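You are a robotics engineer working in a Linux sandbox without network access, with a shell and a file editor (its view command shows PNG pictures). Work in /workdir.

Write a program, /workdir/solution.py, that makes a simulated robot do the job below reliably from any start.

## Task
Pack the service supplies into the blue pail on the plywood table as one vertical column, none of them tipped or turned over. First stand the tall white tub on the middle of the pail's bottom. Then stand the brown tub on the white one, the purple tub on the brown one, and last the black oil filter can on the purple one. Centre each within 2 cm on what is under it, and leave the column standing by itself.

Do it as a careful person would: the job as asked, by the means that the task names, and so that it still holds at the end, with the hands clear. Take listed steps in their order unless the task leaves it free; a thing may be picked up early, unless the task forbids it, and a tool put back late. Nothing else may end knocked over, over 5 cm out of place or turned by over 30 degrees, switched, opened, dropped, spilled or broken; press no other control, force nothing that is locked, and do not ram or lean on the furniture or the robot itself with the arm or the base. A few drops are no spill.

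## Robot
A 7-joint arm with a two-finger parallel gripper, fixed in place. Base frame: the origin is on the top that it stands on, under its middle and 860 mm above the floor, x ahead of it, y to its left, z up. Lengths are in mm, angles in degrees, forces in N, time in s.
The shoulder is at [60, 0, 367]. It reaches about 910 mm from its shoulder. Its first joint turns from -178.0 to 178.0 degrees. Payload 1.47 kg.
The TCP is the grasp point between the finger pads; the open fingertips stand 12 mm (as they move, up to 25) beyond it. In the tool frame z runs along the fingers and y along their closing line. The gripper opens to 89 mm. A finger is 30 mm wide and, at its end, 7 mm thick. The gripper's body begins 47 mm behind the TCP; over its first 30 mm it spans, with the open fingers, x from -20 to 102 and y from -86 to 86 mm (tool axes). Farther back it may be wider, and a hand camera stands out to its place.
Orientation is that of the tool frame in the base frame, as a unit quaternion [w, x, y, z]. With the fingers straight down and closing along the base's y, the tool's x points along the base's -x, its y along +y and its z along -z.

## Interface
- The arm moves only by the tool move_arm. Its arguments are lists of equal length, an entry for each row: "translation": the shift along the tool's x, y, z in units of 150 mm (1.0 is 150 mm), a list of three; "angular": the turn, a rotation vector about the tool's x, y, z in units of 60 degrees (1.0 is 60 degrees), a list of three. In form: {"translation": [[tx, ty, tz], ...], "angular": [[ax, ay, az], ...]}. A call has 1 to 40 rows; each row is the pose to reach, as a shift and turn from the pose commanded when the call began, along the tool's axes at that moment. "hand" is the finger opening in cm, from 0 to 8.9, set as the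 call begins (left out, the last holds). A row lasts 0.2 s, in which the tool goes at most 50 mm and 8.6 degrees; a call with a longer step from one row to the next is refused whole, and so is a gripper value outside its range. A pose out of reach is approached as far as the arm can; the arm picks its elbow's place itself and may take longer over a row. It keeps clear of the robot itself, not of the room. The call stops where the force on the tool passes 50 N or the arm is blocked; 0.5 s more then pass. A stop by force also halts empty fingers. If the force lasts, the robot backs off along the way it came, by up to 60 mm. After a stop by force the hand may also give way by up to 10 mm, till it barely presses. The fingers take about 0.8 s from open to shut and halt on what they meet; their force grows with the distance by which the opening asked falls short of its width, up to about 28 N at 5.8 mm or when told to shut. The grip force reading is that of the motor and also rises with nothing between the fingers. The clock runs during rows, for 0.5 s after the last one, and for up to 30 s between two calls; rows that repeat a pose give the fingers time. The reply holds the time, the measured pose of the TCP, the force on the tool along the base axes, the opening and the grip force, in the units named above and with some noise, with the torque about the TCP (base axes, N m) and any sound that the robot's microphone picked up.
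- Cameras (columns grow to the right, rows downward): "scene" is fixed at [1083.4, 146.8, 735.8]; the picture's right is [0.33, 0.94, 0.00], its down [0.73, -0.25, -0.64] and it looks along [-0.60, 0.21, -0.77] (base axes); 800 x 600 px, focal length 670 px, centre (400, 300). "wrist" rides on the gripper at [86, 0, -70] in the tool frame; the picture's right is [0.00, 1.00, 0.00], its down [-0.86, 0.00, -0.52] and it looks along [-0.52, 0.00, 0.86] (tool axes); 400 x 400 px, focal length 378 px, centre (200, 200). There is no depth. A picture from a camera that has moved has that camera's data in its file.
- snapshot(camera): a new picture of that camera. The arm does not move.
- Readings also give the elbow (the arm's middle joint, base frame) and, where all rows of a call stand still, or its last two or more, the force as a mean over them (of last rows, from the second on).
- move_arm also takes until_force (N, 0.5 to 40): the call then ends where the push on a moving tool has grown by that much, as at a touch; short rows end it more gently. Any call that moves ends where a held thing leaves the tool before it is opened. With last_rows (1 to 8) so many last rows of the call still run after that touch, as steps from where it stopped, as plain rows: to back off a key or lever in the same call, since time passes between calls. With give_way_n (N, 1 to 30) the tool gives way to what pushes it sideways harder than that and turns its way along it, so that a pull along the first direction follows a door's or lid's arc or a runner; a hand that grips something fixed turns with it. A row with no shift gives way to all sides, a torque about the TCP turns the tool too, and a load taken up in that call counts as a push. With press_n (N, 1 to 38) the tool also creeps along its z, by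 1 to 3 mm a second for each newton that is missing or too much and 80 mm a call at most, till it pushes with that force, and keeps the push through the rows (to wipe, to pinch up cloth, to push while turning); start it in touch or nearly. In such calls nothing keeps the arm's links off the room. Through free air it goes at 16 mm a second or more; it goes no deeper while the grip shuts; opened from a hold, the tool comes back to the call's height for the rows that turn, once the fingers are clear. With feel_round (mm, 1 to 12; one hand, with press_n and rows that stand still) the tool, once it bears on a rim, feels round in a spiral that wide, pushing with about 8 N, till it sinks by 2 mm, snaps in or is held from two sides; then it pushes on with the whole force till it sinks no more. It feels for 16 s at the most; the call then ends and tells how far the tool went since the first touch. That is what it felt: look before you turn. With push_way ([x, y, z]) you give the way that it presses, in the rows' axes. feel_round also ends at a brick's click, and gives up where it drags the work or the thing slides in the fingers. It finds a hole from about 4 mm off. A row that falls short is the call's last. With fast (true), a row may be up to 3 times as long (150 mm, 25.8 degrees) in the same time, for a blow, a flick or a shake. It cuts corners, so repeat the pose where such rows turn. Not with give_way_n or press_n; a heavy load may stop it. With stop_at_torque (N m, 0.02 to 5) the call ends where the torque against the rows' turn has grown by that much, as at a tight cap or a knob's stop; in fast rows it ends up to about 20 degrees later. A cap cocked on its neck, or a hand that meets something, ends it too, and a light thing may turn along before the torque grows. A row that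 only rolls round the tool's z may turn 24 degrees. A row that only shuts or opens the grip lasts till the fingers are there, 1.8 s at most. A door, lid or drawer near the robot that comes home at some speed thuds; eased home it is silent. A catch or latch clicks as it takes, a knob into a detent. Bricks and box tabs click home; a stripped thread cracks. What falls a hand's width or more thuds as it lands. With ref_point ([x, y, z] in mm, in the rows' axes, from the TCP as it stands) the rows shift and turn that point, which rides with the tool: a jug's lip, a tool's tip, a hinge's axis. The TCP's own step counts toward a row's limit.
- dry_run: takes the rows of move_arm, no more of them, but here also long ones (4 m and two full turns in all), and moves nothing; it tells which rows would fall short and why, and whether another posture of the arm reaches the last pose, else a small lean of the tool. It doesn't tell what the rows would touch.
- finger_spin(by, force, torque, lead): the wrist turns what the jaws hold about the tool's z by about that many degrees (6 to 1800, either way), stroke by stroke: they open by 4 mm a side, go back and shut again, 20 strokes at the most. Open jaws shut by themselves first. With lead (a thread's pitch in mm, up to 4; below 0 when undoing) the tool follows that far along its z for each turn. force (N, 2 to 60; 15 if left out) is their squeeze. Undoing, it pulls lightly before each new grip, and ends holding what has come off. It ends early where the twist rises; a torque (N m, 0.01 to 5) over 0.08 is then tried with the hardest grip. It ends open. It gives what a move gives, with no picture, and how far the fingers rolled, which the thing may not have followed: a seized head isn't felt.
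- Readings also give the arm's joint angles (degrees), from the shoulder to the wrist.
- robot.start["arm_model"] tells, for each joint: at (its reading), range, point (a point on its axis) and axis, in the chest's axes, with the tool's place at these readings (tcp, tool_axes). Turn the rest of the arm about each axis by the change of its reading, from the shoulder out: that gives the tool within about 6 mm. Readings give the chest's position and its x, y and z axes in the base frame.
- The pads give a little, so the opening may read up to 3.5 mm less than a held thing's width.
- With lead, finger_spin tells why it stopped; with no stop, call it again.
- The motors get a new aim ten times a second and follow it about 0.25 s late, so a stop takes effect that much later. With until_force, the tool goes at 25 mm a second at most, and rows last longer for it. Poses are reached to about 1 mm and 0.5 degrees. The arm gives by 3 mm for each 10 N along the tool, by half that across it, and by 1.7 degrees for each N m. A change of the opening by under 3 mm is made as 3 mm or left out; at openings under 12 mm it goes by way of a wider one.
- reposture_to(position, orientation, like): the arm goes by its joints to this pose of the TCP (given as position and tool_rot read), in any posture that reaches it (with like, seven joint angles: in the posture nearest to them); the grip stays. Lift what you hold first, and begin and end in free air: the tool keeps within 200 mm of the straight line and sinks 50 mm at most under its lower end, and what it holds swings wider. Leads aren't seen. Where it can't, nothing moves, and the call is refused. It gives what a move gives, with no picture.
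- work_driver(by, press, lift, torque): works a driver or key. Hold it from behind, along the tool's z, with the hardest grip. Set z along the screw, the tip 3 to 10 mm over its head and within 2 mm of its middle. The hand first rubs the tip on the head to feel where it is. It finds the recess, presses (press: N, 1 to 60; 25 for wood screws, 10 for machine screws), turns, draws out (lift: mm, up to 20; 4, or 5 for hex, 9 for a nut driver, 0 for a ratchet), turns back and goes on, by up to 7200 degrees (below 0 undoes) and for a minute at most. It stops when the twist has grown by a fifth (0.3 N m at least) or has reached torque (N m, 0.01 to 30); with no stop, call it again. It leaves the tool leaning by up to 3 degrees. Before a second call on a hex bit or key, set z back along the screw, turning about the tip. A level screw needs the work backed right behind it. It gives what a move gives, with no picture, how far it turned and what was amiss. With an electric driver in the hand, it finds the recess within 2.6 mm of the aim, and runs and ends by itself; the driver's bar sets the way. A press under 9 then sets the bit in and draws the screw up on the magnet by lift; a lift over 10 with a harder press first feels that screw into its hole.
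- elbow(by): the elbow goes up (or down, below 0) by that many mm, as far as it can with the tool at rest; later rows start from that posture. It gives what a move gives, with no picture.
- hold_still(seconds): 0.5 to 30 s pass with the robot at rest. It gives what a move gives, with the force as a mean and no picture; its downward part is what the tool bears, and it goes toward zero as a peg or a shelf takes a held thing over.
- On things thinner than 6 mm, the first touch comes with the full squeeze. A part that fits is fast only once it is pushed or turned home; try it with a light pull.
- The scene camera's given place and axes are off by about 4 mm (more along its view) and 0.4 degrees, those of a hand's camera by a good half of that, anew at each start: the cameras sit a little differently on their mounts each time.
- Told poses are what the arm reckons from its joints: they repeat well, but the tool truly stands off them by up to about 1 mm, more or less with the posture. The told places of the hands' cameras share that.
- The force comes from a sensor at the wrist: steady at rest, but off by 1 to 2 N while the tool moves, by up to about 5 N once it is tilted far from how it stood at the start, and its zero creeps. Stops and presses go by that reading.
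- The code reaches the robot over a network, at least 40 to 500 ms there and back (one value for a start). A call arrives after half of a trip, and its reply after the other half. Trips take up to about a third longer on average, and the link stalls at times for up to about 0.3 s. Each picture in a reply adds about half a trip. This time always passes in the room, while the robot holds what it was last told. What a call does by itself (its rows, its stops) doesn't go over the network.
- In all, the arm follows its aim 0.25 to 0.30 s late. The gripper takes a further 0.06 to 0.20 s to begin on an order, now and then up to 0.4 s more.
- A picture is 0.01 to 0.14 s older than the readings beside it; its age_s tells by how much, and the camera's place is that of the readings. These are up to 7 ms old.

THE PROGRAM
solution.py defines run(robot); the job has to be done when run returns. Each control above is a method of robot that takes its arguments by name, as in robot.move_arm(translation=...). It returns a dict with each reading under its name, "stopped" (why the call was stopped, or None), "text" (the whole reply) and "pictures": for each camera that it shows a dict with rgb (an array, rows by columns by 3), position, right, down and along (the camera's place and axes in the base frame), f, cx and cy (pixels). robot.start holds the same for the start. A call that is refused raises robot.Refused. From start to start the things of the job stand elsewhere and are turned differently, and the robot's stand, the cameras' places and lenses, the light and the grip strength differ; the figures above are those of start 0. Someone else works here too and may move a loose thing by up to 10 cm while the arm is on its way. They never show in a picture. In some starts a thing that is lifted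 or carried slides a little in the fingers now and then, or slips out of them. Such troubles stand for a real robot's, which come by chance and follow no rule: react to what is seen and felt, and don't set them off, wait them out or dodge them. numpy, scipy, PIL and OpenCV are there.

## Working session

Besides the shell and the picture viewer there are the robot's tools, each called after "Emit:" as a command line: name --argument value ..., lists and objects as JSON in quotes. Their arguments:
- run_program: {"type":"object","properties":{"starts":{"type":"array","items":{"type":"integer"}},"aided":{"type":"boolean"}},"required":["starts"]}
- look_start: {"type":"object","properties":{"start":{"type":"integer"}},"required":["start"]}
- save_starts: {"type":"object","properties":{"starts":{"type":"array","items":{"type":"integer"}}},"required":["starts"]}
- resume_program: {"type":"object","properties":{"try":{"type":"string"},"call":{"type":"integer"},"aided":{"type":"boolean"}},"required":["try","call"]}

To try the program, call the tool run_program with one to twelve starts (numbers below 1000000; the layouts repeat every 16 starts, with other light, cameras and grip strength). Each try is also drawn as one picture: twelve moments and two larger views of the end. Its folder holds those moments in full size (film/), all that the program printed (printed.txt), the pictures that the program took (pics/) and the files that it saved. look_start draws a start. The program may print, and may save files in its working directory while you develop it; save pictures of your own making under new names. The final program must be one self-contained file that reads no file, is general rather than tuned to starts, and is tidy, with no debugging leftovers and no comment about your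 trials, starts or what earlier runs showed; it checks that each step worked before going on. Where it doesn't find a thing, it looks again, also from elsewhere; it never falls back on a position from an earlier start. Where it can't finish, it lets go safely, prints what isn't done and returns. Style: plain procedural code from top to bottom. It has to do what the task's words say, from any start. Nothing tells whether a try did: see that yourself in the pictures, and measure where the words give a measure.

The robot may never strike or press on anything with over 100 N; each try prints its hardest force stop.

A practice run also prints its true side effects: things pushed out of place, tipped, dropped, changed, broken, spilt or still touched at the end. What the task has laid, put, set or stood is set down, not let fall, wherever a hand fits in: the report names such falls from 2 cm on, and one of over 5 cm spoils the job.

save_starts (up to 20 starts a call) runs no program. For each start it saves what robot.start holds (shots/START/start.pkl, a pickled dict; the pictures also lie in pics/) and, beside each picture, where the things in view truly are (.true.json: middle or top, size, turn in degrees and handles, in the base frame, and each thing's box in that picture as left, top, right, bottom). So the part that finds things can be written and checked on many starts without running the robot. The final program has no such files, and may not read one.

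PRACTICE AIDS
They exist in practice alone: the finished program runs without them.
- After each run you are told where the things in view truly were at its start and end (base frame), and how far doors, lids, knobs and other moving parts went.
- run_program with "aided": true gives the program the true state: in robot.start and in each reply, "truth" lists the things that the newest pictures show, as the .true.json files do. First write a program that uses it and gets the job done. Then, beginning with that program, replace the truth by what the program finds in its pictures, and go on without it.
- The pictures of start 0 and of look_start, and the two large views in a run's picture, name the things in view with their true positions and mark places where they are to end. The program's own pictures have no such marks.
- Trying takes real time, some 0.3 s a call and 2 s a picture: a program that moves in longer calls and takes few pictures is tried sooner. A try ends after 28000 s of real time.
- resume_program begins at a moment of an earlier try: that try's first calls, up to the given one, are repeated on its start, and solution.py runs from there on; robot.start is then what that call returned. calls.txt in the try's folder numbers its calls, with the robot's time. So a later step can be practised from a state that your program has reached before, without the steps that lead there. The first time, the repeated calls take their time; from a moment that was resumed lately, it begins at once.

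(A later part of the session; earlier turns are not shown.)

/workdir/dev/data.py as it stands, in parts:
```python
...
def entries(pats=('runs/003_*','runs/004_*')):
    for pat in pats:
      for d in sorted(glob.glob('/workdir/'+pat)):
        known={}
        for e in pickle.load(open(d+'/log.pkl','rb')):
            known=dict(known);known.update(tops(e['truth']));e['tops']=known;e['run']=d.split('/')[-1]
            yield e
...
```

View /tmp/g.png

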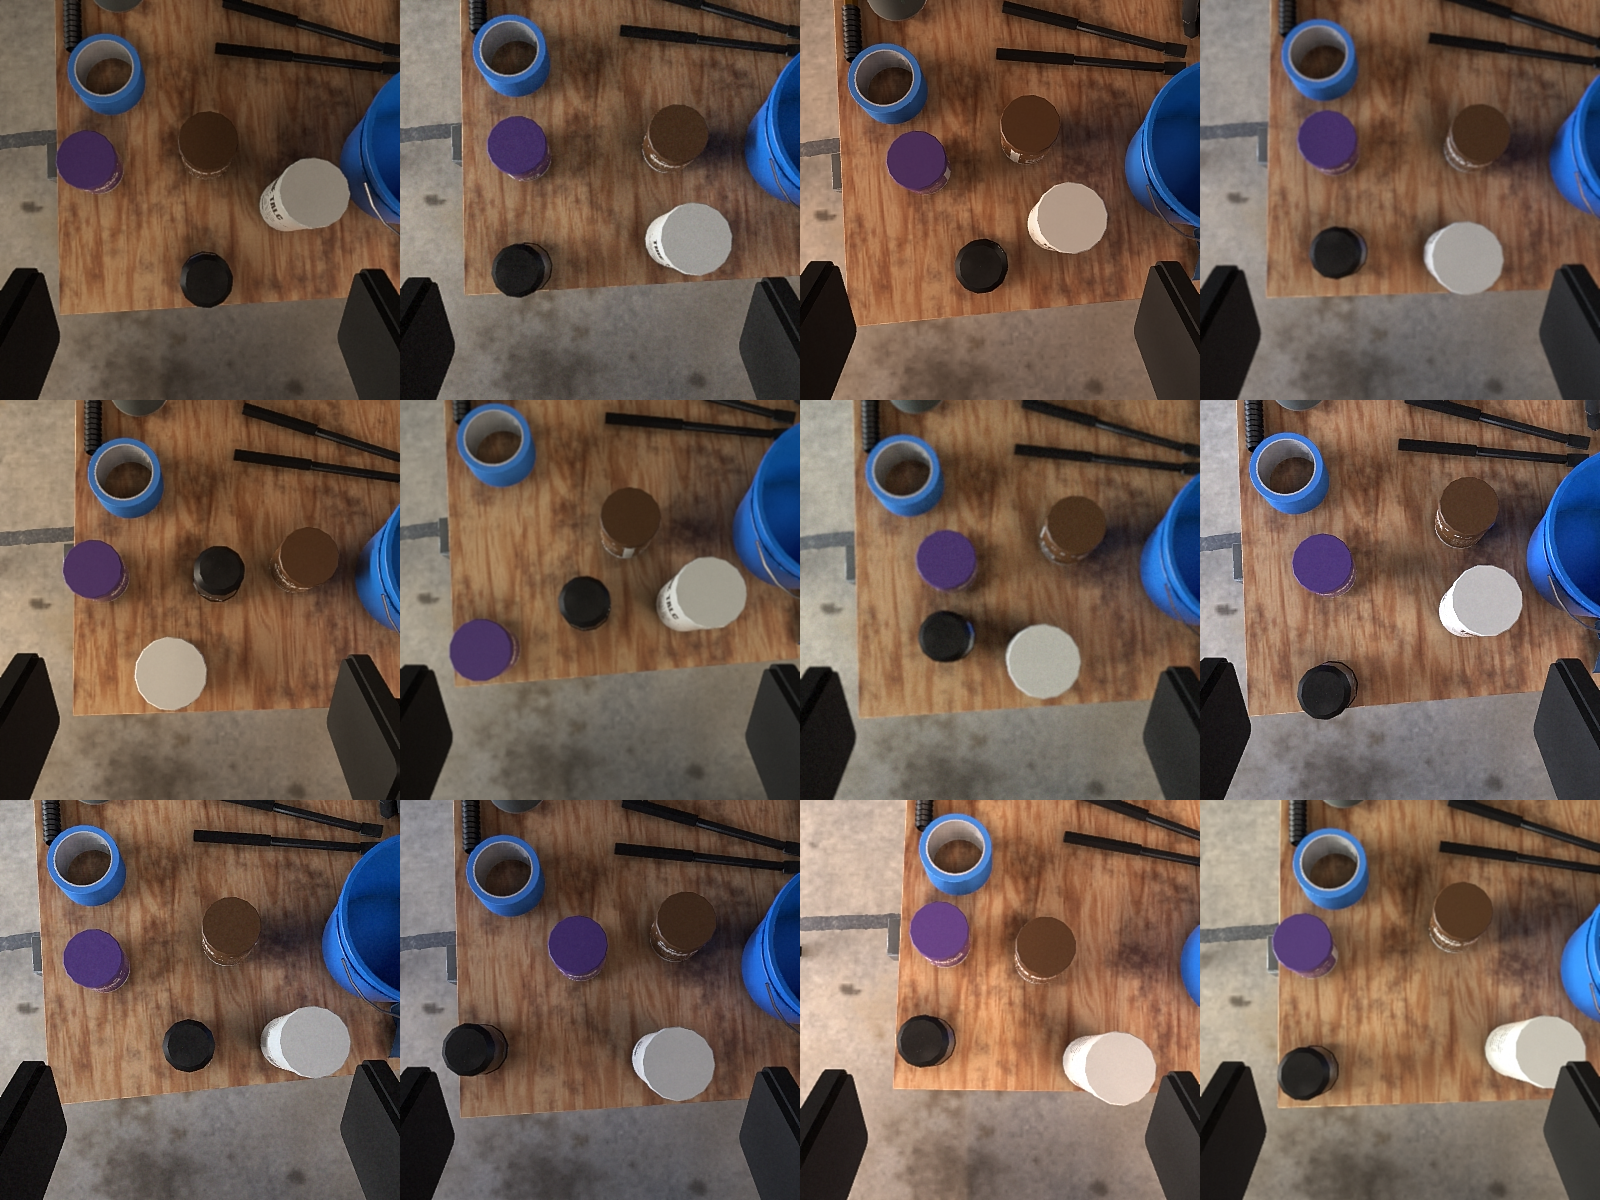

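```bash
cd /workdir/dev; cat > vis.py <<'E'
import cv2
import numpy as np

# Outline rings as (radius, depth under the top).
RINGS = {
    "white": [(36.5, 0.5)], "brown": [(36.5, 0.5)], "purple": [(36.5, 0.5)],
    "black": [(25.0, 0.0), (32.7, 10.0), (33.5, 68.0)],
    "pail": [(90.0, 1.0)], "tape": [(47.0, 0.0)],
}
HEIGHT = {"white": 133, "brown": 73, "purple": 63, "black": 71, "pail": 125, "tape": 46}
PATCH = {"white": (0, 31), "brown": (0, 31), "purple": (0, 31), "black": (0, 26),
         "pail": (70, 86), "tape": (40, 45)}
ANGLES = np.linspace(0, 2 * np.pi, 64, endpoint=False)
NORMALS = np.column_stack([np.cos(ANGLES), np.sin(ANGLES)])


def project(picture, points):
    offset = points - picture["position"]
    scale = picture["f"] / np.maximum(offset @ picture["along"], 1.0)
    return (picture["cx"] - 0.5 + scale * (offset @ picture["right"]),
            picture["cy"] - 0.5 + scale * (offset @ picture["down"]))


def top_view(picture, middle, half, pitch):
    """The picture redrawn on the level plane through middle, and where it is known."""
    steps = np.arange(-half, half + pitch / 2, pitch)
    x, y = np.meshgrid(middle[0] + steps, middle[1] + steps)
    u, v = project(picture, np.dstack([x, y, np.full_like(x, middle[2])]))
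    u, v = u.astype(np.float32), v.astype(np.float32)
    pixels_per_step = pitch * picture["f"] / np.linalg.norm(middle - picture["position"])
    rgb = cv2.GaussianBlur(picture["rgb"].astype(np.float32), (0, 0), max(0.7, 0.8 * pixels_per_step))
    view = cv2.remap(rgb, u, v, cv2.INTER_LINEAR, borderMode=cv2.BORDER_REPLICATE)
    return view, cv2.remap(picture["clear"], u, v, cv2.INTER_NEAREST).astype(np.float32)


def has_colour(name, view, brightness):
    red, green, blue = np.moveaxis(view + 4, -1, 0)
    warm, cool, light = np.log(red / green), np.log(blue / green), green / brightness
    if name == "white":
        return (np.abs(warm - 0.05) < 0.18) & (np.abs(cool + 0.04) < 0.18) & (light > 0.95)
    if name == "brown":
        return (warm > 0.1) & (cool < 0.05) & (warm - cool > 0.3) & (light < 1.3)
    if name == "purple":
        return (warm > 0.0) & (cool > 0.25)
    if name == "black":
        return (np.abs(warm - 0.08) < 0.25) & (np.abs(cool + 0.03) < 0.25) & (light < 0.75)
    return (warm < -0.25) & (cool > 0.15)


def outline(name, tops, eye, level):
    """Where the outlines of things with these tops appear on the plane at level."""
    best_reach, best_points = None, None
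    for radius, depth in RINGS[name]:
        scale = ((eye[2] - level) / (eye[2] - tops[:, 2] + depth))[:, None, None]
        points = eye[:2] + scale * (tops[:, None, :2] - eye[:2] + radius * NORMALS)
        reach = (points * NORMALS).sum(-1, keepdims=True)
        if best_reach is None:
            best_reach, best_points = reach, points
        else:
            best_points = np.where(reach > best_reach, points, best_points)
            best_reach = np.maximum(reach, best_reach)
    return best_points


def find(picture, name, near, span, free_height=False, pitch=1.0):
    near = np.asarray(near, float)
    eye = picture["position"]
    half = pitch * np.ceil((span + RINGS[name][-1][0] + 30) / pitch)
    view, known = top_view(picture, near, half, pitch)
    logs = np.log(view + 12)
    gx, gy = (cv2.Sobel(logs, -1, *order, scale=1 / 8) for order in ((1, 0), (0, 1)))
    field = np.dstack([(gx * gx - gy * gy).sum(-1), 2 * (gx * gy).sum(-1), (gx * gx + gy * gy).sum(-1), np.ones_like(known)])
    field *= known[..., None]

    def edges(tops):
        at = ((outline(name, tops, eye, near[2]) - near[:2] + half) / pitch).astype(np.float32)
        a, b, energy, seen = np.moveaxis(cv2.remap(field, at[..., 0], at[..., 1], cv2.INTER_LINEAR), -1, 0)
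        return a * np.cos(2 * ANGLES) + b * np.sin(2 * ANGLES), energy, seen.sum(-1)

    def agreement(tops):
        across, energy, seen = edges(tops)
        return (across / (energy + 0.025 ** 2)).sum(-1) / np.maximum(seen + 4, 32)

    def contrast(tops):
        across, energy, seen = edges(tops)
        return (across / (energy + 0.025 ** 2) ** 0.75).sum(-1) / np.maximum(seen + 4, 32)

    inner, outer = PATCH[name]
    steps = np.arange(-round(outer / pitch), round(outer / pitch) + 1) * pitch
    distance = np.hypot(*np.meshgrid(steps, steps))
    patch = ((distance >= inner) & (distance <= outer)).astype(np.float32)
    patch /= patch.sum()
    mean = lambda image: cv2.filter2D(image * known, -1, patch, borderType=cv2.BORDER_CONSTANT)
    visible = mean(known)
    share = mean(has_colour(name, view, np.median(picture["rgb"][..., 1]) + 4)) / np.maximum(visible, 0.3)
    rough = mean(np.sqrt(field[..., 2])) / np.maximum(visible, 0.3)
    rows, columns = np.nonzero(share > 0.7)
    tops = near + np.column_stack([columns * pitch - half, rows * pitch - half, 0 * rows])
    keep = (np.linalg.norm(tops - near, axis=1) <= span) & ((rows + columns) % 2 == 0)
    if not keep.any():
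        return None, 0, 0, 0
    tops, rows, columns = tops[keep], rows[keep], columns[keep]
    scores = np.concatenate([agreement(part) for part in np.array_split(tops, len(tops) // 8000 + 1)])
    k = scores.argmax(); top = tops[k]
    sight = (top - eye) / (top[2] - eye[2])
    axes = [np.array([1.0, 0, 0]), np.array([0, 1.0, 0]), sight * (eye[2] - top[2]) / RINGS[name][-1][0] * 0.5 * free_height]
    moves = np.stack(np.meshgrid(*[np.arange(-2, 3)] * 3), -1).reshape(-1, 3) @ np.array(axes)
    for step in (0.8, 0.5, 0.25, 0.12):
        tops = top + step * pitch * moves
        top = tops[contrast(tops).argmax()]
    return top, agreement(top[None])[0], share[rows[k], columns[k]], rough[rows[k], columns[k]]
E
cat > t1.py <<'E'
from data import *
from vis import *
import time
def prep(e):
    c=dict(e['pic']);m=np.zeros(c['rgb'].shape[:2],np.uint8);m[3:-3,3:-3]=1
    if e['cam']=='wrist':
        w=e['state']['gripper_width']/2
        for s in(1,-1):
            P=np.array([[x,s*y,z] for x in(-18,18) for y in(w-1.5,w+40) for z in(-40,21-(w-37)*.8)])
            d=P-[86,0,-70];dep=d@[-.519,0,.855]
            uv=np.stack([200+378*d[:,1]/dep,200+378*(d@[-.855,0,-.519])/dep],1)
            cv2.fillConvexPoly(m,cv2.convexHull(uv.astype('i4')),0)
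    c['clear']=m;return c
if __name__=='__main__':
  S={};t0=time.time();rng=np.random.default_rng(0)
  for e in entries():
    if e['cam']!='wrist': continue
    g=e['tag'].split()[0];c=prep(e)
    if g=='overview': ks=['white','brown','purple','black','tape']
    elif g=='pail': ks=['pail']
    elif g in('look','pre','down','check','up','lower','carry'): ks=[e['tag'].split()[1]]+(['pail'] if g in('check','carry') else [])
    else: continue
    for k in ks:
        if k not in e['tops']: continue
        p=e['tops'][k]
        span={'overview':200,'look':110,'pail':110}.get(g,40)
        top,sc,sh,ro=find(c,k,p+[*rng.uniform(-15,15,2),0],span,True)
        if top is None: print('none',e['run'],e['tag'],k);continue
        eye=c['position'];fix=eye+(top-eye)*(p[2]-eye[2])/(top[2]-eye[2])
        if g in('lower','down','carry') and k!='pail': fix=find(c,k,p,span,False)[0]
        err=np.linalg.norm(fix-p)
        if err>6: print('bad',e['run'],e['tag'],k,np.round(top-p),round(sc,2))
        else: S.setdefault((k,g),[]).append([sc,sh,ro,err,top[2]-p[2]])
  for k in sorted(S):
    v=np.array(S[k]);print('%-7s%-9s%3d'%(*k,len(v)),'score %.2f-%.2f share %.2f rough %.3f err %.1f/%.1f dz %.1f+-%.1f'%(v[:,0].min(),np.median(v[:,0]),v[:,1].min(),v[:,2].max(),v[:,3].mean(),v[:,3].max(),v[:,4].mean(),v[:,4].std()))
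  print(time.time()-t0)
E
python3 t1.py | cut -c1-150 | tail -70
```

```text
Traceback (most recent call last):
  File "/workdir/dev/t1.py", line 31, in <module>
    err=np.linalg.norm(fix-p)
                       ~~~^~
TypeError: unsupported operand type(s) for -: 'NoneType' and 'float'
```

```bash
cd /workdir/dev; sed -i "s/        err=np.linalg.norm(fix-p)/        err=np.linalg.norm(fix-p) if fix is not None else 99/" t1.py; python3 t1.py | cut -c1-150 | tail -75
```

```text
none 004_start7 down white white
none 004_start7 carry white white
none 004_start7 carry white pail
bad 004_start7 carry brown brown [18. 11.  1.] 0.73
bad 004_start7 carry brown pail [ 7. -2.  4.] 0.8
bad 004_start7 lower brown brown [18. 11.  3.] 0.73
bad 004_start7 check brown pail [  1. -11.   4.] 0.78
bad 004_start7 carry purple purple [20.  5. -3.] 0.74
none 004_start7 carry purple pail
bad 004_start7 lower purple purple [20.  6. -1.] 0.77
bad 004_start7 down black black [ 1. -3. -4.] 0.89
bad 004_start7 carry black black [19.  6.  2.] 0.59
none 004_start7 carry black pail
bad 004_start7 lower black black [16.  3. -2.] 0.69
bad 004_start7 check black pail [8. 4. 1.] 0.71
none 004_start8 down white white
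bad 004_start8 carry white white [ 37. -30.  -0.] -0.27
none 004_start8 carry white pail
bad 004_start8 lower white white [22. -1. -1.] 0.69
bad 004_start8 carry brown brown [16.  6.  4.] 0.83
bad 004_start8 carry brown pail [7. 2. 2.] 0.77
bad 004_start8 lower brown brown [10. 11.  3.] 0.7
bad 004_start8 check brown pail [ 2. -8.  6.] 0.81
bad 004_start8 carry purple purple [20.  6. -4.] 0.72
none 004_start8 carry purple pail
bad 004_start8 lower purple purple [21.  6. -3.] 0.76
bad 004_start8 check purple pail [6. 6. 2.] 0.78
bad 004_start8 carry black black [16.  5. -0.] 0.61
none 004_start8 carry black pail
bad 004_start8 lower black black [17.  5.  1.] 0.6
bad 004_start8 check black pail [18. 10. -3.] 0.68
none 004_start9 carry white white
none 004_start9 carry white pail
bad 004_start9 check white pail [-2.  7.  4.] 0.84
bad 004_start9 carry brown brown [19. 14.  1.] 0.71
bad 004_start9 carry brown pail [7. 8. 3.] 0.73
bad 004_start9 lower brown brown [20. 17.  2.] 0.67
bad 004_start9 carry purple purple [21. 10.  2.] 0.63
none 004_start9 carry purple pail
bad 004_start9 lower purple purple [21. 12.  2.] 0.64
bad 004_start9 check purple pail [8. 6. 6.] 0.78
bad 004_start9 carry black black [17.  8.  3.] 0.59
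none 004_start9 carry black pail
bad 004_start9 lower black black [18.  8.  2.] 0.59
bad 004_start9 check black pail [9. 8. 8.] 0.7
black  check     13 score 0.77-0.80 share 0.96 rough 0.067 err 2.3/4.9 dz -4.5+-3.0
black  down      12 score 0.78-0.86 share 0.93 rough 0.108 err 2.6/4.7 dz -2.4+-1.9
black  look      13 score 0.88-0.90 share 0.96 rough 0.063 err 2.4/4.5 dz -12.9+-1.0
black  overview  13 score 0.82-0.88 share 0.97 rough 0.070 err 2.8/5.4 dz -17.3+-3.7
black  pre       13 score 0.85-0.88 share 0.93 rough 0.079 err 2.5/5.8 dz -4.9+-2.0
black  up        13 score 0.77-0.84 share 0.94 rough 0.091 err 2.3/5.8 dz -6.0+-1.3
brown  check     13 score 0.87-0.89 share 1.00 rough 0.020 err 1.9/4.1 dz 2.7+-2.5
brown  down      15 score 0.67-0.71 share 1.00 rough 0.061 err 2.5/5.0 dz -2.8+-1.6
brown  look      15 score 0.84-0.86 share 1.00 rough 0.020 err 2.4/4.9 dz -5.3+-2.9
brown  overview  13 score 0.75-0.81 share 1.00 rough 0.027 err 3.0/5.3 dz -6.6+-8.9
brown  pre       15 score 0.82-0.87 share 1.00 rough 0.020 err 2.4/5.6 dz -2.1+-2.7
brown  up        13 score 0.90-0.92 share 1.00 rough 0.022 err 2.2/5.0 dz 0.9+-2.4
pail   carry      1 score 0.76-0.76 share 0.75 rough 0.058 err 4.1/4.1 dz 1.6+-0.0
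pail   check     19 score 0.63-0.78 share 0.71 rough 0.085 err 3.5/5.9 dz 2.9+-2.6
pail   pail      12 score 0.82-0.87 share 1.00 rough 0.070 err 2.6/5.5 dz 4.1+-1.6
purple check     13 score 0.80-0.86 share 1.00 rough 0.016 err 1.9/4.5 dz 2.8+-2.1
purple down      15 score 0.71-0.76 share 1.00 rough 0.055 err 2.3/5.0 dz -3.6+-0.4
purple look      15 score 0.89-0.90 share 1.00 rough 0.015 err 2.0/4.3 dz -4.1+-2.7
purple overview  12 score 0.84-0.87 share 1.00 rough 0.019 err 2.2/4.6 dz -6.8+-8.0
purple pre       14 score 0.89-0.90 share 1.00 rough 0.017 err 2.2/5.1 dz -2.3+-2.4
purple up        13 score 0.82-0.89 share 1.00 rough 0.020 err 2.5/4.8 dz -1.1+-2.4
white  carry      2 score 0.56-0.60 share 0.72 rough 0.054 err 2.7/4.8 dz -2.1+-2.1
white  check     13 score 0.92-0.92 share 1.00 rough 0.006 err 2.1/4.1 dz 4.8+-2.5
white  down      12 score 0.67-0.75 share 0.70 rough 0.058 err 2.2/4.1 dz -2.1+-1.6
white  look      14 score 0.91-0.92 share 1.00 rough 0.007 err 2.2/4.6 dz 0.6+-2.7
white  lower      5 score 0.52-0.52 share 0.77 rough 0.055 err 2.2/3.6 dz -3.8+-0.2
white  overview  12 score 0.86-0.87 share 1.00 rough 0.009 err 2.4/4.9 dz -2.0+-5.8
white  pre       14 score 0.90-0.90 share 1.00 rough 0.016 err 2.4/5.4 dz -0.8+-2.6
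white  up        13 score 0.90-0.92 share 1.00 rough 0.017 err 2.4/4.9 dz 1.9+-2.5
16.382539749145508
```

```bash
cd /workdir/dev; python3 - <<'E'
import re
s=open('vis.py').read()
s=s.replace('''    logs = np.log(view + 12)
    gx, gy = (cv2.Sobel(logs, -1, *order, scale=1 / 8) for order in ((1, 0), (0, 1)))
    field = np.dstack([(gx * gx - gy * gy).sum(-1), 2 * (gx * gy).sum(-1), (gx * gx + gy * gy).sum(-1), np.ones_like(known)])
    field *= known[..., None]
''','''    field = edge_field(view) * known[..., None]
''')
s=s.replace('''def outline(''','''def edge_field(image):
    """Relative colour gradients in double-angle form, their energy, and a layer of ones."""
    level = cv2.GaussianBlur(image, (0, 0), 6) + 12
    gx, gy = (cv2.Sobel(image, -1, *order, scale=1 / 8) / level for order in ((1, 0), (0, 1)))
    layers = [(gx * gx - gy * gy).sum(-1), 2 * (gx * gy).sum(-1), (gx * gx + gy * gy).sum(-1)]
    return np.dstack(layers + [np.ones_like(layers[0])])


def outline(''')
s+='''

LENS = np.array([86.0, 0.0, -70.0])
LENS_AXES = dict(right=np.array([0.0, 1.0, 0.0]), down=np.array([-0.855, 0.0, -0.519]), along=np.array([-0.519, 0.0, 0.855]))
def lens_shift(picture, opening, tip=12.0, wide=16.0, out=0.0):
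    field = edge_field(cv2.GaussianBlur(picture["rgb"].astype(np.float32), (0, 0), 1.5))
    y = opening / 2 + out
    edges = [((11, y, tip), (-11, y, tip)), ((-wide, y, tip - 5), (-wide, y, tip - 16)), ((wide, y + 1, tip-1), (wide, y + 5, tip-1))]
    lines = np.array([np.linspace(a, b, 20) * (1, side, 1) for a, b in edges[:2] for side in (1, -1)])
    camera = dict(picture, position=LENS, **LENS_AXES)
    u, v = project(camera, lines)
    angle = np.repeat(np.arctan2(u[:, 0] - u[:, -1], v[:, -1] - v[:, 0]), 20)
    shift = np.zeros(3)
    for step, count in ((0.7, 13), (0.15, 5)):
        shifts = shift + step * (np.indices([2 * count + 1] * 3).reshape(3, -1).T - count)
        u, v = project(camera, lines.reshape(-1, 3) - shifts[:, None])
        a, b, energy, _ = np.moveaxis(cv2.remap(field, u.astype(np.float32), v.astype(np.float32), cv2.INTER_LINEAR), -1, 0)
        across = a * np.cos(2 * angle) + b * np.sin(2 * angle)
        score = (across / (energy + 0.02 ** 2) ** 0.75).mean(-1)
        shift = shifts[score.argmax()]
    return shift, (across / (energy + 0.02 ** 2))[score.argmax()].mean()
'''
open('vis.py','w').write(s)
E
cat > t2.py <<'E'
from t1 import *
from scipy.spatial.transform import Rotation as Rot
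from scipy.optimize import least_squares
np.set_printoptions(precision=1,suppress=True,linewidth=200)
runs={}
for e in entries():
    if e['cam']=='wrist': runs.setdefault(e['run'],[]).append(e)
D=[]
for r,es in runs.items():
    rows=[];fs=[]
    for e in es:
        g=e['tag'].split()
        q=e['state']['tool_rot'];R=Rot.from_quat([*q[1:],q[0]]).as_matrix()
        if g[0] in('pre','up') and g[1]!='black':
            p=e['tops'][g[1]];top=find(prep(e),g[1],p,20,True)[0]
            if top is not None: rows.append(R.T@(p-top))
        if g[0] in('overview','pail','look'): fs.append(np.r_[lens_shift(e['pic'],e['state']['gripper_width'])])
    t=np.median(rows,0);fs=np.array(fs);f=np.median(fs[:,:3],0);D.append(t-f)
    print(r[4:],'true',t,np.std(rows,0),'fingers',f,'maxdev',np.abs(fs[:,:3]-f).max(0),'diff',t-f,'q %.2f'%fs[:,3].min())
print(np.mean(D,0),np.std(D,0))
E
python3 t2.py
```

```text
start0 true [ 1.2 -0.4 -1.8] [1.1 0.4 0.7] fingers [-0.7  0.3  0.7] maxdev [0.2 0.1 0.2] diff [ 1.9 -0.7 -2.5] q 0.93
start1 true [1.4 2.  1.4] [0.9 0.4 1. ] fingers [-0.5  1.   4.3] maxdev [0.2 0.2 0.3] diff [ 2.  1. -3.] q 0.93
start10 true [ 0.1  1.3 -3.1] [0.8 0.6 0.7] fingers [-2.5  1.5 -0.1] maxdev [0.2 0.  0. ] diff [ 2.6 -0.3 -3. ] q 0.96
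start11 true [ 0.7  0.9 -2.4] [2.2 2.8 3. ] fingers [-1.9  0.   0.7] maxdev [0.1 0.  0.3] diff [ 2.7  0.9 -3.1] q 0.93
start12 true [ 0.7  2.7 -6.8] [0.3 0.4 0.5] fingers [-1.1  2.2 -5.2] maxdev [0.1 0.  0.3] diff [ 1.8  0.4 -1.6] q 0.95
start2 true [-2.7  1.   2.3] [0.6 0.6 1. ] fingers [-6.   0.3  5.1] maxdev [0.2 0.  0.2] diff [ 3.3  0.7 -2.9] q 0.93
start3 true [-0.1  0.6  0.2] [1.2 0.6 1.3] fingers [-3.9  0.1  3.6] maxdev [0.5 0.  0.1] diff [ 3.8  0.5 -3.4] q 0.93
start4 true [-1.5  2.3 -0.7] [0.5 0.6 1.1] fingers [-4.3  2.4  0.8] maxdev [0.5 0.1 0.2] diff [ 2.9 -0.1 -1.6] q 0.85
start5 true [ 0.3  0.1 -2.5] [0.6 0.6 1. ] fingers [-1.4 -1.1 -1.7] maxdev [0.1 0.2 0.2] diff [ 1.7  1.2 -0.8] q 0.87
start6 true [-1.   1.9  0.9] [0.6 0.7 0.5] fingers [-3.2  1.   3. ] maxdev [0.3 0.2 0.2] diff [ 2.2  0.9 -2.2] q 0.89
start7 true [ 2.5 -3.2 -1.4] [0.8 0.6 0.9] fingers [-0.1 -2.1  0.8] maxdev [0.4 0.  0.3] diff [ 2.6 -1.1 -2.2] q 0.93
start8 true [ 1.1 -2.7 -2.7] [0.9 0.7 1. ] fingers [-2.3 -1.5 -0.3] maxdev [0.1 0.  0.2] diff [ 3.5 -1.2 -2.4] q 0.95
start9 true [-0.9  0.3 -2.3] [0.8 0.6 0.9] fingers [-4.1  0.4  0.5] maxdev [0.1 0.  0.2] diff [ 3.2 -0.1 -2.7] q 0.90
[ 2.6  0.2 -2.4] [0.6 0.8 0.7]
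```

```bash
cd /workdir; ls; ls dev runs; cat solution.py
```

```text
dev
pics
runs
shots
solution.py
start0
dev:
brief.py
colors.py
data.py
dist.py
grip_view.py
kin.py
plan0.py
rect.py
sheet.py
t1.py
t2.py
truth.py
vis.py

runs:
002_start0
003_start0
004_start1
004_start10
004_start11
004_start12
004_start2
004_start3
004_start4
004_start5
004_start6
004_start7
004_start8
004_start9
import numpy as np, pickle
from scipy.spatial.transform import Rotation
SHOULDER=np.array([60,0,367.]); UP=np.array([0,0,1.])
NAMES={'white':'tire talc tub','brown':'copper paste tub','purple':'metal polish tub','black':'oil filter'}
HEIGHT=dict(white=133,brown=73,purple=63,black=71);RAD=dict(white=37,brown=37,purple=37,black=34)
LOG=[]
def quat(R):
    q=Rotation.from_matrix(R).as_quat(); return [float(q[3]),float(q[0]),float(q[1]),float(q[2])]
def pose(r):
    q=r['tool_rot']; return np.array(r['position'],float),Rotation.from_quat([q[1],q[2],q[3],q[0]]).as_matrix()
def tool(yaw,tilt):
    c,s=np.cos(np.radians(tilt)),np.sin(np.radians(tilt))
    e=np.array([np.cos(np.radians(yaw)),np.sin(np.radians(yaw)),0])
    z=s*e-c*UP;x=c*e+s*UP
    return np.column_stack([x,np.cross(z,x),z])
def stretch(p,R):
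    v=SHOULDER-(p-247*R[:,2]);a=v@R[:,2]
    return np.hypot(a,np.linalg.norm(v-a*R[:,2])-76)
def azim(p): return np.degrees(np.arctan2(p[1],p[0]-60))
def box(x,y,z,st=8):
    g=[np.linspace(a,b,int(np.ceil((b-a)/st))+1) for a,b in (x,y,z)]
    return np.stack(np.meshgrid(*g),-1).reshape(-1,3)
F=np.vstack([box((-16,16),(40,52),(-26,19)),box((-10,10),(52,59),(-26,12)),box((-14,14),(45,64),(-45,-26)),box((-8,8),(60,77),(-55,-36)),box((-7,7),(60,87),(-80,-50))])
F=np.vstack([F,F*[1,-1,1]])
B=np.vstack([box((-21,30),(-52,52),(-80,-47)),box((-32,36),(-52,52),(-150,-80),14),box((-55,-32),(-15,15),(-120,-82)),box((-38,38),(-38,38),(-200,-150),19),box((-125,40),(-50,50),(-280,-200),25)])
H=np.vstack([F,B])
def clear(P,obs):
    out=1e9
    for x,y,r,top in obs:
        a=np.hypot(P[:,0]-x,P[:,1]-y)-r;b=P[:,2]-top
        out=min(out,np.where((a>0)&(b>0),np.hypot(a,b),np.maximum(a,b)).min())
    return out
class S: r=None; T={}
def move(robot,p,R,step=45,tag='',**kw):
    p0,R0=pose(S.r)
    d=R0.T@(p-p0);w=Rotation.from_matrix(R0.T@R).as_rotvec(degrees=True)
    n=int(min(40,max(2,np.ceil(1.57*max(np.linalg.norm(d)/step,np.linalg.norm(w)/8)))))
    f=(1-np.cos(np.pi*np.arange(1,n+1)/n))/2
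    S.r=r=robot.move_arm(translation=(f[:,None]*d/150).tolist(),angular=(f[:,None]*w/60).tolist(),**kw)
    p1,R1=pose(r)
    print('%5.1f'%r['time_s'],tag,'err',np.round(p1-p,1),'%.1f'%np.degrees(Rotation.from_matrix(R1.T@R).magnitude()),'st %.0f'%stretch(p,R),r['stopped'],r['contact_force'],r['gripper_width'],r['gripper_force'],r['joint angles'],[k for k in r if 'sound' in k or 'hear' in k])
    return r
def hand(robot,w,tag=''):
    S.r=r=robot.move_arm(translation=[[0,0,0]]*3,angular=[[0,0,0]]*3,hand=w)
    print('%5.1f'%r['time_s'],tag,r['stopped'],r.get('mean force'),r['gripper_width'],r['gripper_force'],r['moment'])
def snap(robot,cam,tag):
    s=robot.snapshot(camera=cam)
    LOG.append(dict(tag=tag,cam=cam,pic=s['pictures'][cam],truth=s.get('truth'),state={k:v for k,v in S.r.items() if k not in('pictures',)}))
    note(s)
def note(s):
    t=s['truth']; t=t['things'] if isinstance(t,dict) else t
    for x in t:
        if x['name']=='blue pail': k,c='pail',x['top']
        elif x['name'] in NAMES.values(): k,c=[k for k in NAMES if NAMES[k]==x['name']][0],x['centre']
        else: continue
        if k in S.T and np.linalg.norm(S.T[k]-c)>1.5: print('      moved',k,S.T[k],c,x.get('tilt'))
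        S.T[k]=np.array(c,float)
def view(target,dist,yaw,tilt=31):
    R=tool(yaw,tilt)
    cam=target-dist*(R@np.array([-.519,0,.855]))
    return cam-R@np.array([86,0,-70.]),R
def run(robot):
    try: job(robot)
    finally: pickle.dump(LOG,open('log.pkl','wb'))
def job(robot):
    S.r=robot.start; S.T={}; LOG.clear(); note(robot.start)
    mid=np.mean([S.T[k] for k in NAMES],0);mid[2]=-60
    az=azim(mid)
    e=np.array([np.cos(np.radians(az)),np.sin(np.radians(az)),0])
    S.r=robot.reposture_to(position=(np.array([60,0,340])+500*e).tolist(),orientation=quat(tool(az,31)),like=[az,0,0,110,0,40,0])
    print(S.r['joint angles'])
    snap(robot,'scene','start')
    move(robot,*view(mid,520,az,38),tag='overview'); snap(robot,'wrist','overview')
    if 'pail' not in S.T: S.T['pail']=np.array([797.,281,-56])
    q=S.T['pail'].copy();q[2]=65
    move(robot,*view(q,330,azim(q),40),tag='pailview'); snap(robot,'wrist','pail')
    level=-56;left=list(NAMES)
    for n in NAMES:
        left.remove(n)
        for attempt in range(3):
            d=18 if n!='black' else 24
            for it in range(3):
                c=S.T[n].copy();c[2]=-60+HEIGHT[n]
                vp,vR=view(c,270,azim(c),36)
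                z=max(pose(S.r)[0][2],vp[2])
                move(robot,np.array([*vp[:2],z]),vR,tag='over '+n)
                move(robot,vp,vR,tag='look '+n); snap(robot,'wrist','look '+n)
                if np.linalg.norm(S.T[n][:2]-c[:2])<5: break
            T=S.T
            obs=[(*T[k][:2],RAD[k],-60+HEIGHT[k]) for k in left]+[(*T['pail'][:2],93,65)]
            p=np.array([*T[n][:2],-60+HEIGHT[n]-d]);q=np.array([*T['pail'][:2],level+HEIGHT[n]-d])
            best=(-99,)
            for tilt in range(20,56,5):
                Rq=tool(azim(q),tilt);sq=max(stretch(q,Rq),stretch(q+40*UP,Rq))
                if sq>642: continue
                for dy in range(-70,71,5):
                    R=tool(azim(p)+dy,tilt)
                    if stretch(p,R)>642: continue
                    cl=clear(p+H@R.T,obs)
                    sc=min(cl,20)-.02*abs(dy)-.03*abs(tilt-30)-.1*max(0,max(sq,stretch(p,R))-625)
                    if sc>best[0]: best=(sc,cl,tilt,dy,R,Rq)
            print('plan',n,best[:4]);R,Rq=best[4:]
            move(robot,np.array([*p[:2],130]),R,tag='hover');snap(robot,'wrist','hover '+n)
            move(robot,p+55*UP,R,tag='pre');snap(robot,'wrist','pre '+n)
            p[:2]=S.T[n][:2]
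            move(robot,p+55*UP,R,tag='pre2')
            move(robot,p,R,tag='down',until_force=6);snap(robot,'wrist','down '+n)
            hand(robot,0,'close');snap(robot,'wrist','grip '+n)
            z=max(level,75)+25+HEIGHT[n]-d
            move(robot,np.array([*p[:2],z]),R,tag='lift');snap(robot,'wrist','lift '+n);snap(robot,'scene','lift '+n)
            print(S.r['text'] if S.r['stopped'] else '',end='')
            hand(robot,0,'held')
            if S.r['gripper_width']>55: break
            hand(robot,8.9,'open')
        q[:2]=S.T['pail'][:2]
        move(robot,np.array([*q[:2],z]),Rq,tag='carry');snap(robot,'wrist','carry '+n)
        print(S.r['text'] if S.r['stopped'] else '',end='')
        move(robot,q+15*UP,Rq,tag='lower');snap(robot,'wrist','lower '+n)
        move(robot,q-8*UP,Rq,tag='touch',until_force=3,step=3)
        hand(robot,0,'rest');snap(robot,'wrist','touch '+n)
        hand(robot,8.9,'open')
        move(robot,q+55*UP,Rq,tag='up');snap(robot,'wrist','up '+n)
        level+=HEIGHT[n]
        c=np.array([*q[:2],level])
        move(robot,*view(c,230,azim(c),45),tag='check');snap(robot,'wrist','check '+n);snap(robot,'scene','check '+n)
```

```bash
cd /workdir/dev; cat vis.py; echo ------; cat t1.py; echo ------; cat t2.py; echo -----; cat data.py
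```

```text
import cv2
import numpy as np

# Outline rings as (radius, depth under the top).
RINGS = {
    "white": [(36.5, 0.5)], "brown": [(36.5, 0.5)], "purple": [(36.5, 0.5)],
    "black": [(25.0, 0.0), (32.7, 10.0), (33.5, 68.0)],
    "pail": [(90.0, 1.0)], "tape": [(47.0, 0.0)],
}
HEIGHT = {"white": 133, "brown": 73, "purple": 63, "black": 71, "pail": 125, "tape": 46}
PATCH = {"white": (0, 31), "brown": (0, 31), "purple": (0, 31), "black": (0, 26),
         "pail": (70, 86), "tape": (40, 45)}
ANGLES = np.linspace(0, 2 * np.pi, 64, endpoint=False)
NORMALS = np.column_stack([np.cos(ANGLES), np.sin(ANGLES)])


def project(picture, points):
    offset = points - picture["position"]
    scale = picture["f"] / np.maximum(offset @ picture["along"], 1.0)
    return (picture["cx"] - 0.5 + scale * (offset @ picture["right"]),
            picture["cy"] - 0.5 + scale * (offset @ picture["down"]))


def top_view(picture, middle, half, pitch):
    """The picture redrawn on the level plane through middle, and where it is known."""
    steps = np.arange(-half, half + pitch / 2, pitch)
    x, y = np.meshgrid(middle[0] + steps, middle[1] + steps)
    u, v = project(picture, np.dstack([x, y, np.full_like(x, middle[2])]))
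    u, v = u.astype(np.float32), v.astype(np.float32)
    pixels_per_step = pitch * picture["f"] / np.linalg.norm(middle - picture["position"])
    rgb = cv2.GaussianBlur(picture["rgb"].astype(np.float32), (0, 0), max(0.7, 0.8 * pixels_per_step))
    view = cv2.remap(rgb, u, v, cv2.INTER_LINEAR, borderMode=cv2.BORDER_REPLICATE)
    return view, cv2.remap(picture["clear"], u, v, cv2.INTER_NEAREST).astype(np.float32)


def has_colour(name, view, brightness):
    red, green, blue = np.moveaxis(view + 4, -1, 0)
    warm, cool, light = np.log(red / green), np.log(blue / green), green / brightness
    if name == "white":
        return (np.abs(warm - 0.05) < 0.18) & (np.abs(cool + 0.04) < 0.18) & (light > 0.95)
    if name == "brown":
        return (warm > 0.1) & (cool < 0.05) & (warm - cool > 0.3) & (light < 1.3)
    if name == "purple":
        return (warm > 0.0) & (cool > 0.25)
    if name == "black":
        return (np.abs(warm - 0.08) < 0.25) & (np.abs(cool + 0.03) < 0.25) & (light < 0.75)
    return (warm < -0.25) & (cool > 0.15)


def edge_field(image):
    """Relative colour gradients in double-angle form, their energy, and a layer of ones."""
    level = cv2.GaussianBlur(image, (0, 0), 6) + 12
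    gx, gy = (cv2.Sobel(image, -1, *order, scale=1 / 8) / level for order in ((1, 0), (0, 1)))
    layers = [(gx * gx - gy * gy).sum(-1), 2 * (gx * gy).sum(-1), (gx * gx + gy * gy).sum(-1)]
    return np.dstack(layers + [np.ones_like(layers[0])])


def outline(name, tops, eye, level):
    """Where the outlines of things with these tops appear on the plane at level."""
    best_reach, best_points = None, None
    for radius, depth in RINGS[name]:
        scale = ((eye[2] - level) / (eye[2] - tops[:, 2] + depth))[:, None, None]
        points = eye[:2] + scale * (tops[:, None, :2] - eye[:2] + radius * NORMALS)
        reach = (points * NORMALS).sum(-1, keepdims=True)
        if best_reach is None:
            best_reach, best_points = reach, points
        else:
            best_points = np.where(reach > best_reach, points, best_points)
            best_reach = np.maximum(reach, best_reach)
    return best_points


def find(picture, name, near, span, free_height=False, pitch=1.0):
    near = np.asarray(near, float)
    eye = picture["position"]
    half = pitch * np.ceil((span + RINGS[name][-1][0] + 30) / pitch)
    view, known = top_view(picture, near, half, pitch)
    field = edge_field(view) * known[..., None]

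    def edges(tops):
        at = ((outline(name, tops, eye, near[2]) - near[:2] + half) / pitch).astype(np.float32)
        a, b, energy, seen = np.moveaxis(cv2.remap(field, at[..., 0], at[..., 1], cv2.INTER_LINEAR), -1, 0)
        return a * np.cos(2 * ANGLES) + b * np.sin(2 * ANGLES), energy, seen.sum(-1)

    def agreement(tops):
        across, energy, seen = edges(tops)
        return (across / (energy + 0.025 ** 2)).sum(-1) / np.maximum(seen + 4, 32)

    def contrast(tops):
        across, energy, seen = edges(tops)
        return (across / (energy + 0.025 ** 2) ** 0.75).sum(-1) / np.maximum(seen + 4, 32)

    inner, outer = PATCH[name]
    steps = np.arange(-round(outer / pitch), round(outer / pitch) + 1) * pitch
    distance = np.hypot(*np.meshgrid(steps, steps))
    patch = ((distance >= inner) & (distance <= outer)).astype(np.float32)
    patch /= patch.sum()
    mean = lambda image: cv2.filter2D(image * known, -1, patch, borderType=cv2.BORDER_CONSTANT)
    visible = mean(known)
    share = mean(has_colour(name, view, np.median(picture["rgb"][..., 1]) + 4)) / np.maximum(visible, 0.3)
    rough = mean(np.sqrt(field[..., 2])) / np.maximum(visible, 0.3)
    rows, columns = np.nonzero(share > 0.7)
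    tops = near + np.column_stack([columns * pitch - half, rows * pitch - half, 0 * rows])
    keep = (np.linalg.norm(tops - near, axis=1) <= span) & ((rows + columns) % 2 == 0)
    if not keep.any():
        return None, 0, 0, 0
    tops, rows, columns = tops[keep], rows[keep], columns[keep]
    scores = np.concatenate([agreement(part) for part in np.array_split(tops, len(tops) // 8000 + 1)])
    k = scores.argmax(); top = tops[k]
    sight = (top - eye) / (top[2] - eye[2])
    axes = [np.array([1.0, 0, 0]), np.array([0, 1.0, 0]), sight * (eye[2] - top[2]) / RINGS[name][-1][0] * 0.5 * free_height]
    moves = np.stack(np.meshgrid(*[np.arange(-2, 3)] * 3), -1).reshape(-1, 3) @ np.array(axes)
    for step in (0.8, 0.5, 0.25, 0.12):
        tops = top + step * pitch * moves
        top = tops[contrast(tops).argmax()]
    return top, agreement(top[None])[0], share[rows[k], columns[k]], rough[rows[k], columns[k]]


LENS = np.array([86.0, 0.0, -70.0])
LENS_AXES = dict(right=np.array([0.0, 1.0, 0.0]), down=np.array([-0.855, 0.0, -0.519]), along=np.array([-0.519, 0.0, 0.855]))
def lens_shift(picture, opening, tip=12.0, wide=16.0, out=0.0):
    field = edge_field(cv2.GaussianBlur(picture["rgb"].astype(np.float32), (0, 0), 1.5))
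    y = opening / 2 + out
    edges = [((11, y, tip), (-11, y, tip)), ((-wide, y, tip - 5), (-wide, y, tip - 16)), ((wide, y + 1, tip-1), (wide, y + 5, tip-1))]
    lines = np.array([np.linspace(a, b, 20) * (1, side, 1) for a, b in edges[:2] for side in (1, -1)])
    camera = dict(picture, position=LENS, **LENS_AXES)
    u, v = project(camera, lines)
    angle = np.repeat(np.arctan2(u[:, 0] - u[:, -1], v[:, -1] - v[:, 0]), 20)
    shift = np.zeros(3)
    for step, count in ((0.7, 13), (0.15, 5)):
        shifts = shift + step * (np.indices([2 * count + 1] * 3).reshape(3, -1).T - count)
        u, v = project(camera, lines.reshape(-1, 3) - shifts[:, None])
        a, b, energy, _ = np.moveaxis(cv2.remap(field, u.astype(np.float32), v.astype(np.float32), cv2.INTER_LINEAR), -1, 0)
        across = a * np.cos(2 * angle) + b * np.sin(2 * angle)
        score = (across / (energy + 0.02 ** 2) ** 0.75).mean(-1)
        shift = shifts[score.argmax()]
    return shift, (across / (energy + 0.02 ** 2))[score.argmax()].mean()
------
from data import *
from vis import *
import time
def prep(e):
    c=dict(e['pic']);m=np.zeros(c['rgb'].shape[:2],np.uint8);m[3:-3,3:-3]=1
    if e['cam']=='wrist':
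        w=e['state']['gripper_width']/2
        for s in(1,-1):
            P=np.array([[x,s*y,z] for x in(-18,18) for y in(w-1.5,w+40) for z in(-40,21-(w-37)*.8)])
            d=P-[86,0,-70];dep=d@[-.519,0,.855]
            uv=np.stack([200+378*d[:,1]/dep,200+378*(d@[-.855,0,-.519])/dep],1)
            cv2.fillConvexPoly(m,cv2.convexHull(uv.astype('i4')),0)
    c['clear']=m;return c
if __name__=='__main__':
  S={};t0=time.time();rng=np.random.default_rng(0)
  for e in entries():
    if e['cam']!='wrist': continue
    g=e['tag'].split()[0];c=prep(e)
    if g=='overview': ks=['white','brown','purple','black','tape']
    elif g=='pail': ks=['pail']
    elif g in('look','pre','down','check','up','lower','carry'): ks=[e['tag'].split()[1]]+(['pail'] if g in('check','carry') else [])
    else: continue
    for k in ks:
        if k not in e['tops']: continue
        p=e['tops'][k]
        span={'overview':200,'look':110,'pail':110}.get(g,40)
        top,sc,sh,ro=find(c,k,p+[*rng.uniform(-15,15,2),0],span,True)
        if top is None: print('none',e['run'],e['tag'],k);continue
        eye=c['position'];fix=eye+(top-eye)*(p[2]-eye[2])/(top[2]-eye[2])
        if g in('lower','down','carry') and k!='pail': fix=find(c,k,p,span,False)[0]
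        err=np.linalg.norm(fix-p) if fix is not None else 99
        if err>6: print('bad',e['run'],e['tag'],k,np.round(top-p),round(sc,2))
        else: S.setdefault((k,g),[]).append([sc,sh,ro,err,top[2]-p[2]])
  for k in sorted(S):
    v=np.array(S[k]);print('%-7s%-9s%3d'%(*k,len(v)),'score %.2f-%.2f share %.2f rough %.3f err %.1f/%.1f dz %.1f+-%.1f'%(v[:,0].min(),np.median(v[:,0]),v[:,1].min(),v[:,2].max(),v[:,3].mean(),v[:,3].max(),v[:,4].mean(),v[:,4].std()))
  print(time.time()-t0)
------
from t1 import *
from scipy.spatial.transform import Rotation as Rot
from scipy.optimize import least_squares
np.set_printoptions(precision=1,suppress=True,linewidth=200)
runs={}
for e in entries():
    if e['cam']=='wrist': runs.setdefault(e['run'],[]).append(e)
D=[]
for r,es in runs.items():
    rows=[];fs=[]
    for e in es:
        g=e['tag'].split()
        q=e['state']['tool_rot'];R=Rot.from_quat([*q[1:],q[0]]).as_matrix()
        if g[0] in('pre','up') and g[1]!='black':
            p=e['tops'][g[1]];top=find(prep(e),g[1],p,20,True)[0]
            if top is not None: rows.append(R.T@(p-top))
        if g[0] in('overview','pail','look'): fs.append(np.r_[lens_shift(e['pic'],e['state']['gripper_width'])])
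    t=np.median(rows,0);fs=np.array(fs);f=np.median(fs[:,:3],0);D.append(t-f)
    print(r[4:],'true',t,np.std(rows,0),'fingers',f,'maxdev',np.abs(fs[:,:3]-f).max(0),'diff',t-f,'q %.2f'%fs[:,3].min())
print(np.mean(D,0),np.std(D,0))
-----
import pickle,glob,sys,numpy as np,cv2,json
sys.path.insert(0,'/workdir/dev')
N={'white':'tire talc tub','brown':'copper paste tub','purple':'metal polish tub','black':'oil filter','pail':'small pail','tape':'masking tape roll'}
def tops(t):
    t=t['things'] if isinstance(t,dict) else t
    out={}
    for x in t:
        for k,n in N.items():
            if x['name']==n and x.get('tilt',0)<5: out[k]=np.array([*x['centre'][:2],x['foot_top_z'][1]])
        if x['name']=='blue pail': out['pail']=np.array([*x['top'][:2],65.])
    return out
def entries(pats=('runs/003_*','runs/004_*')):
    for pat in pats:
      for d in sorted(glob.glob('/workdir/'+pat)):
        known={}
        for e in pickle.load(open(d+'/log.pkl','rb')):
            known=dict(known);known.update(tops(e['truth']));e['tops']=known;e['run']=d.split('/')[-1]
            yield e
def shots():
    for d in sorted(glob.glob('/workdir/shots/*'),key=lambda s:int(s.split('/')[-1])):
        s=pickle.load(open(d+'/start.pkl','rb'))
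        T=tops(json.load(open(d+'/pics/000_scene.true.json')));T.setdefault('pail',np.array([797.,281,65]))
        yield dict(tag='shot',cam='scene',pic=s['pictures']['scene'],tops=T,run=d.split('/')[-1])
def proj(c,P):
    d=P-c['position'];w=d@c['along']
    return np.stack([c['cx']+c['f']*(d@c['right'])/w-.5,c['cy']+c['f']*(d@c['down'])/w-.5],-1)
```

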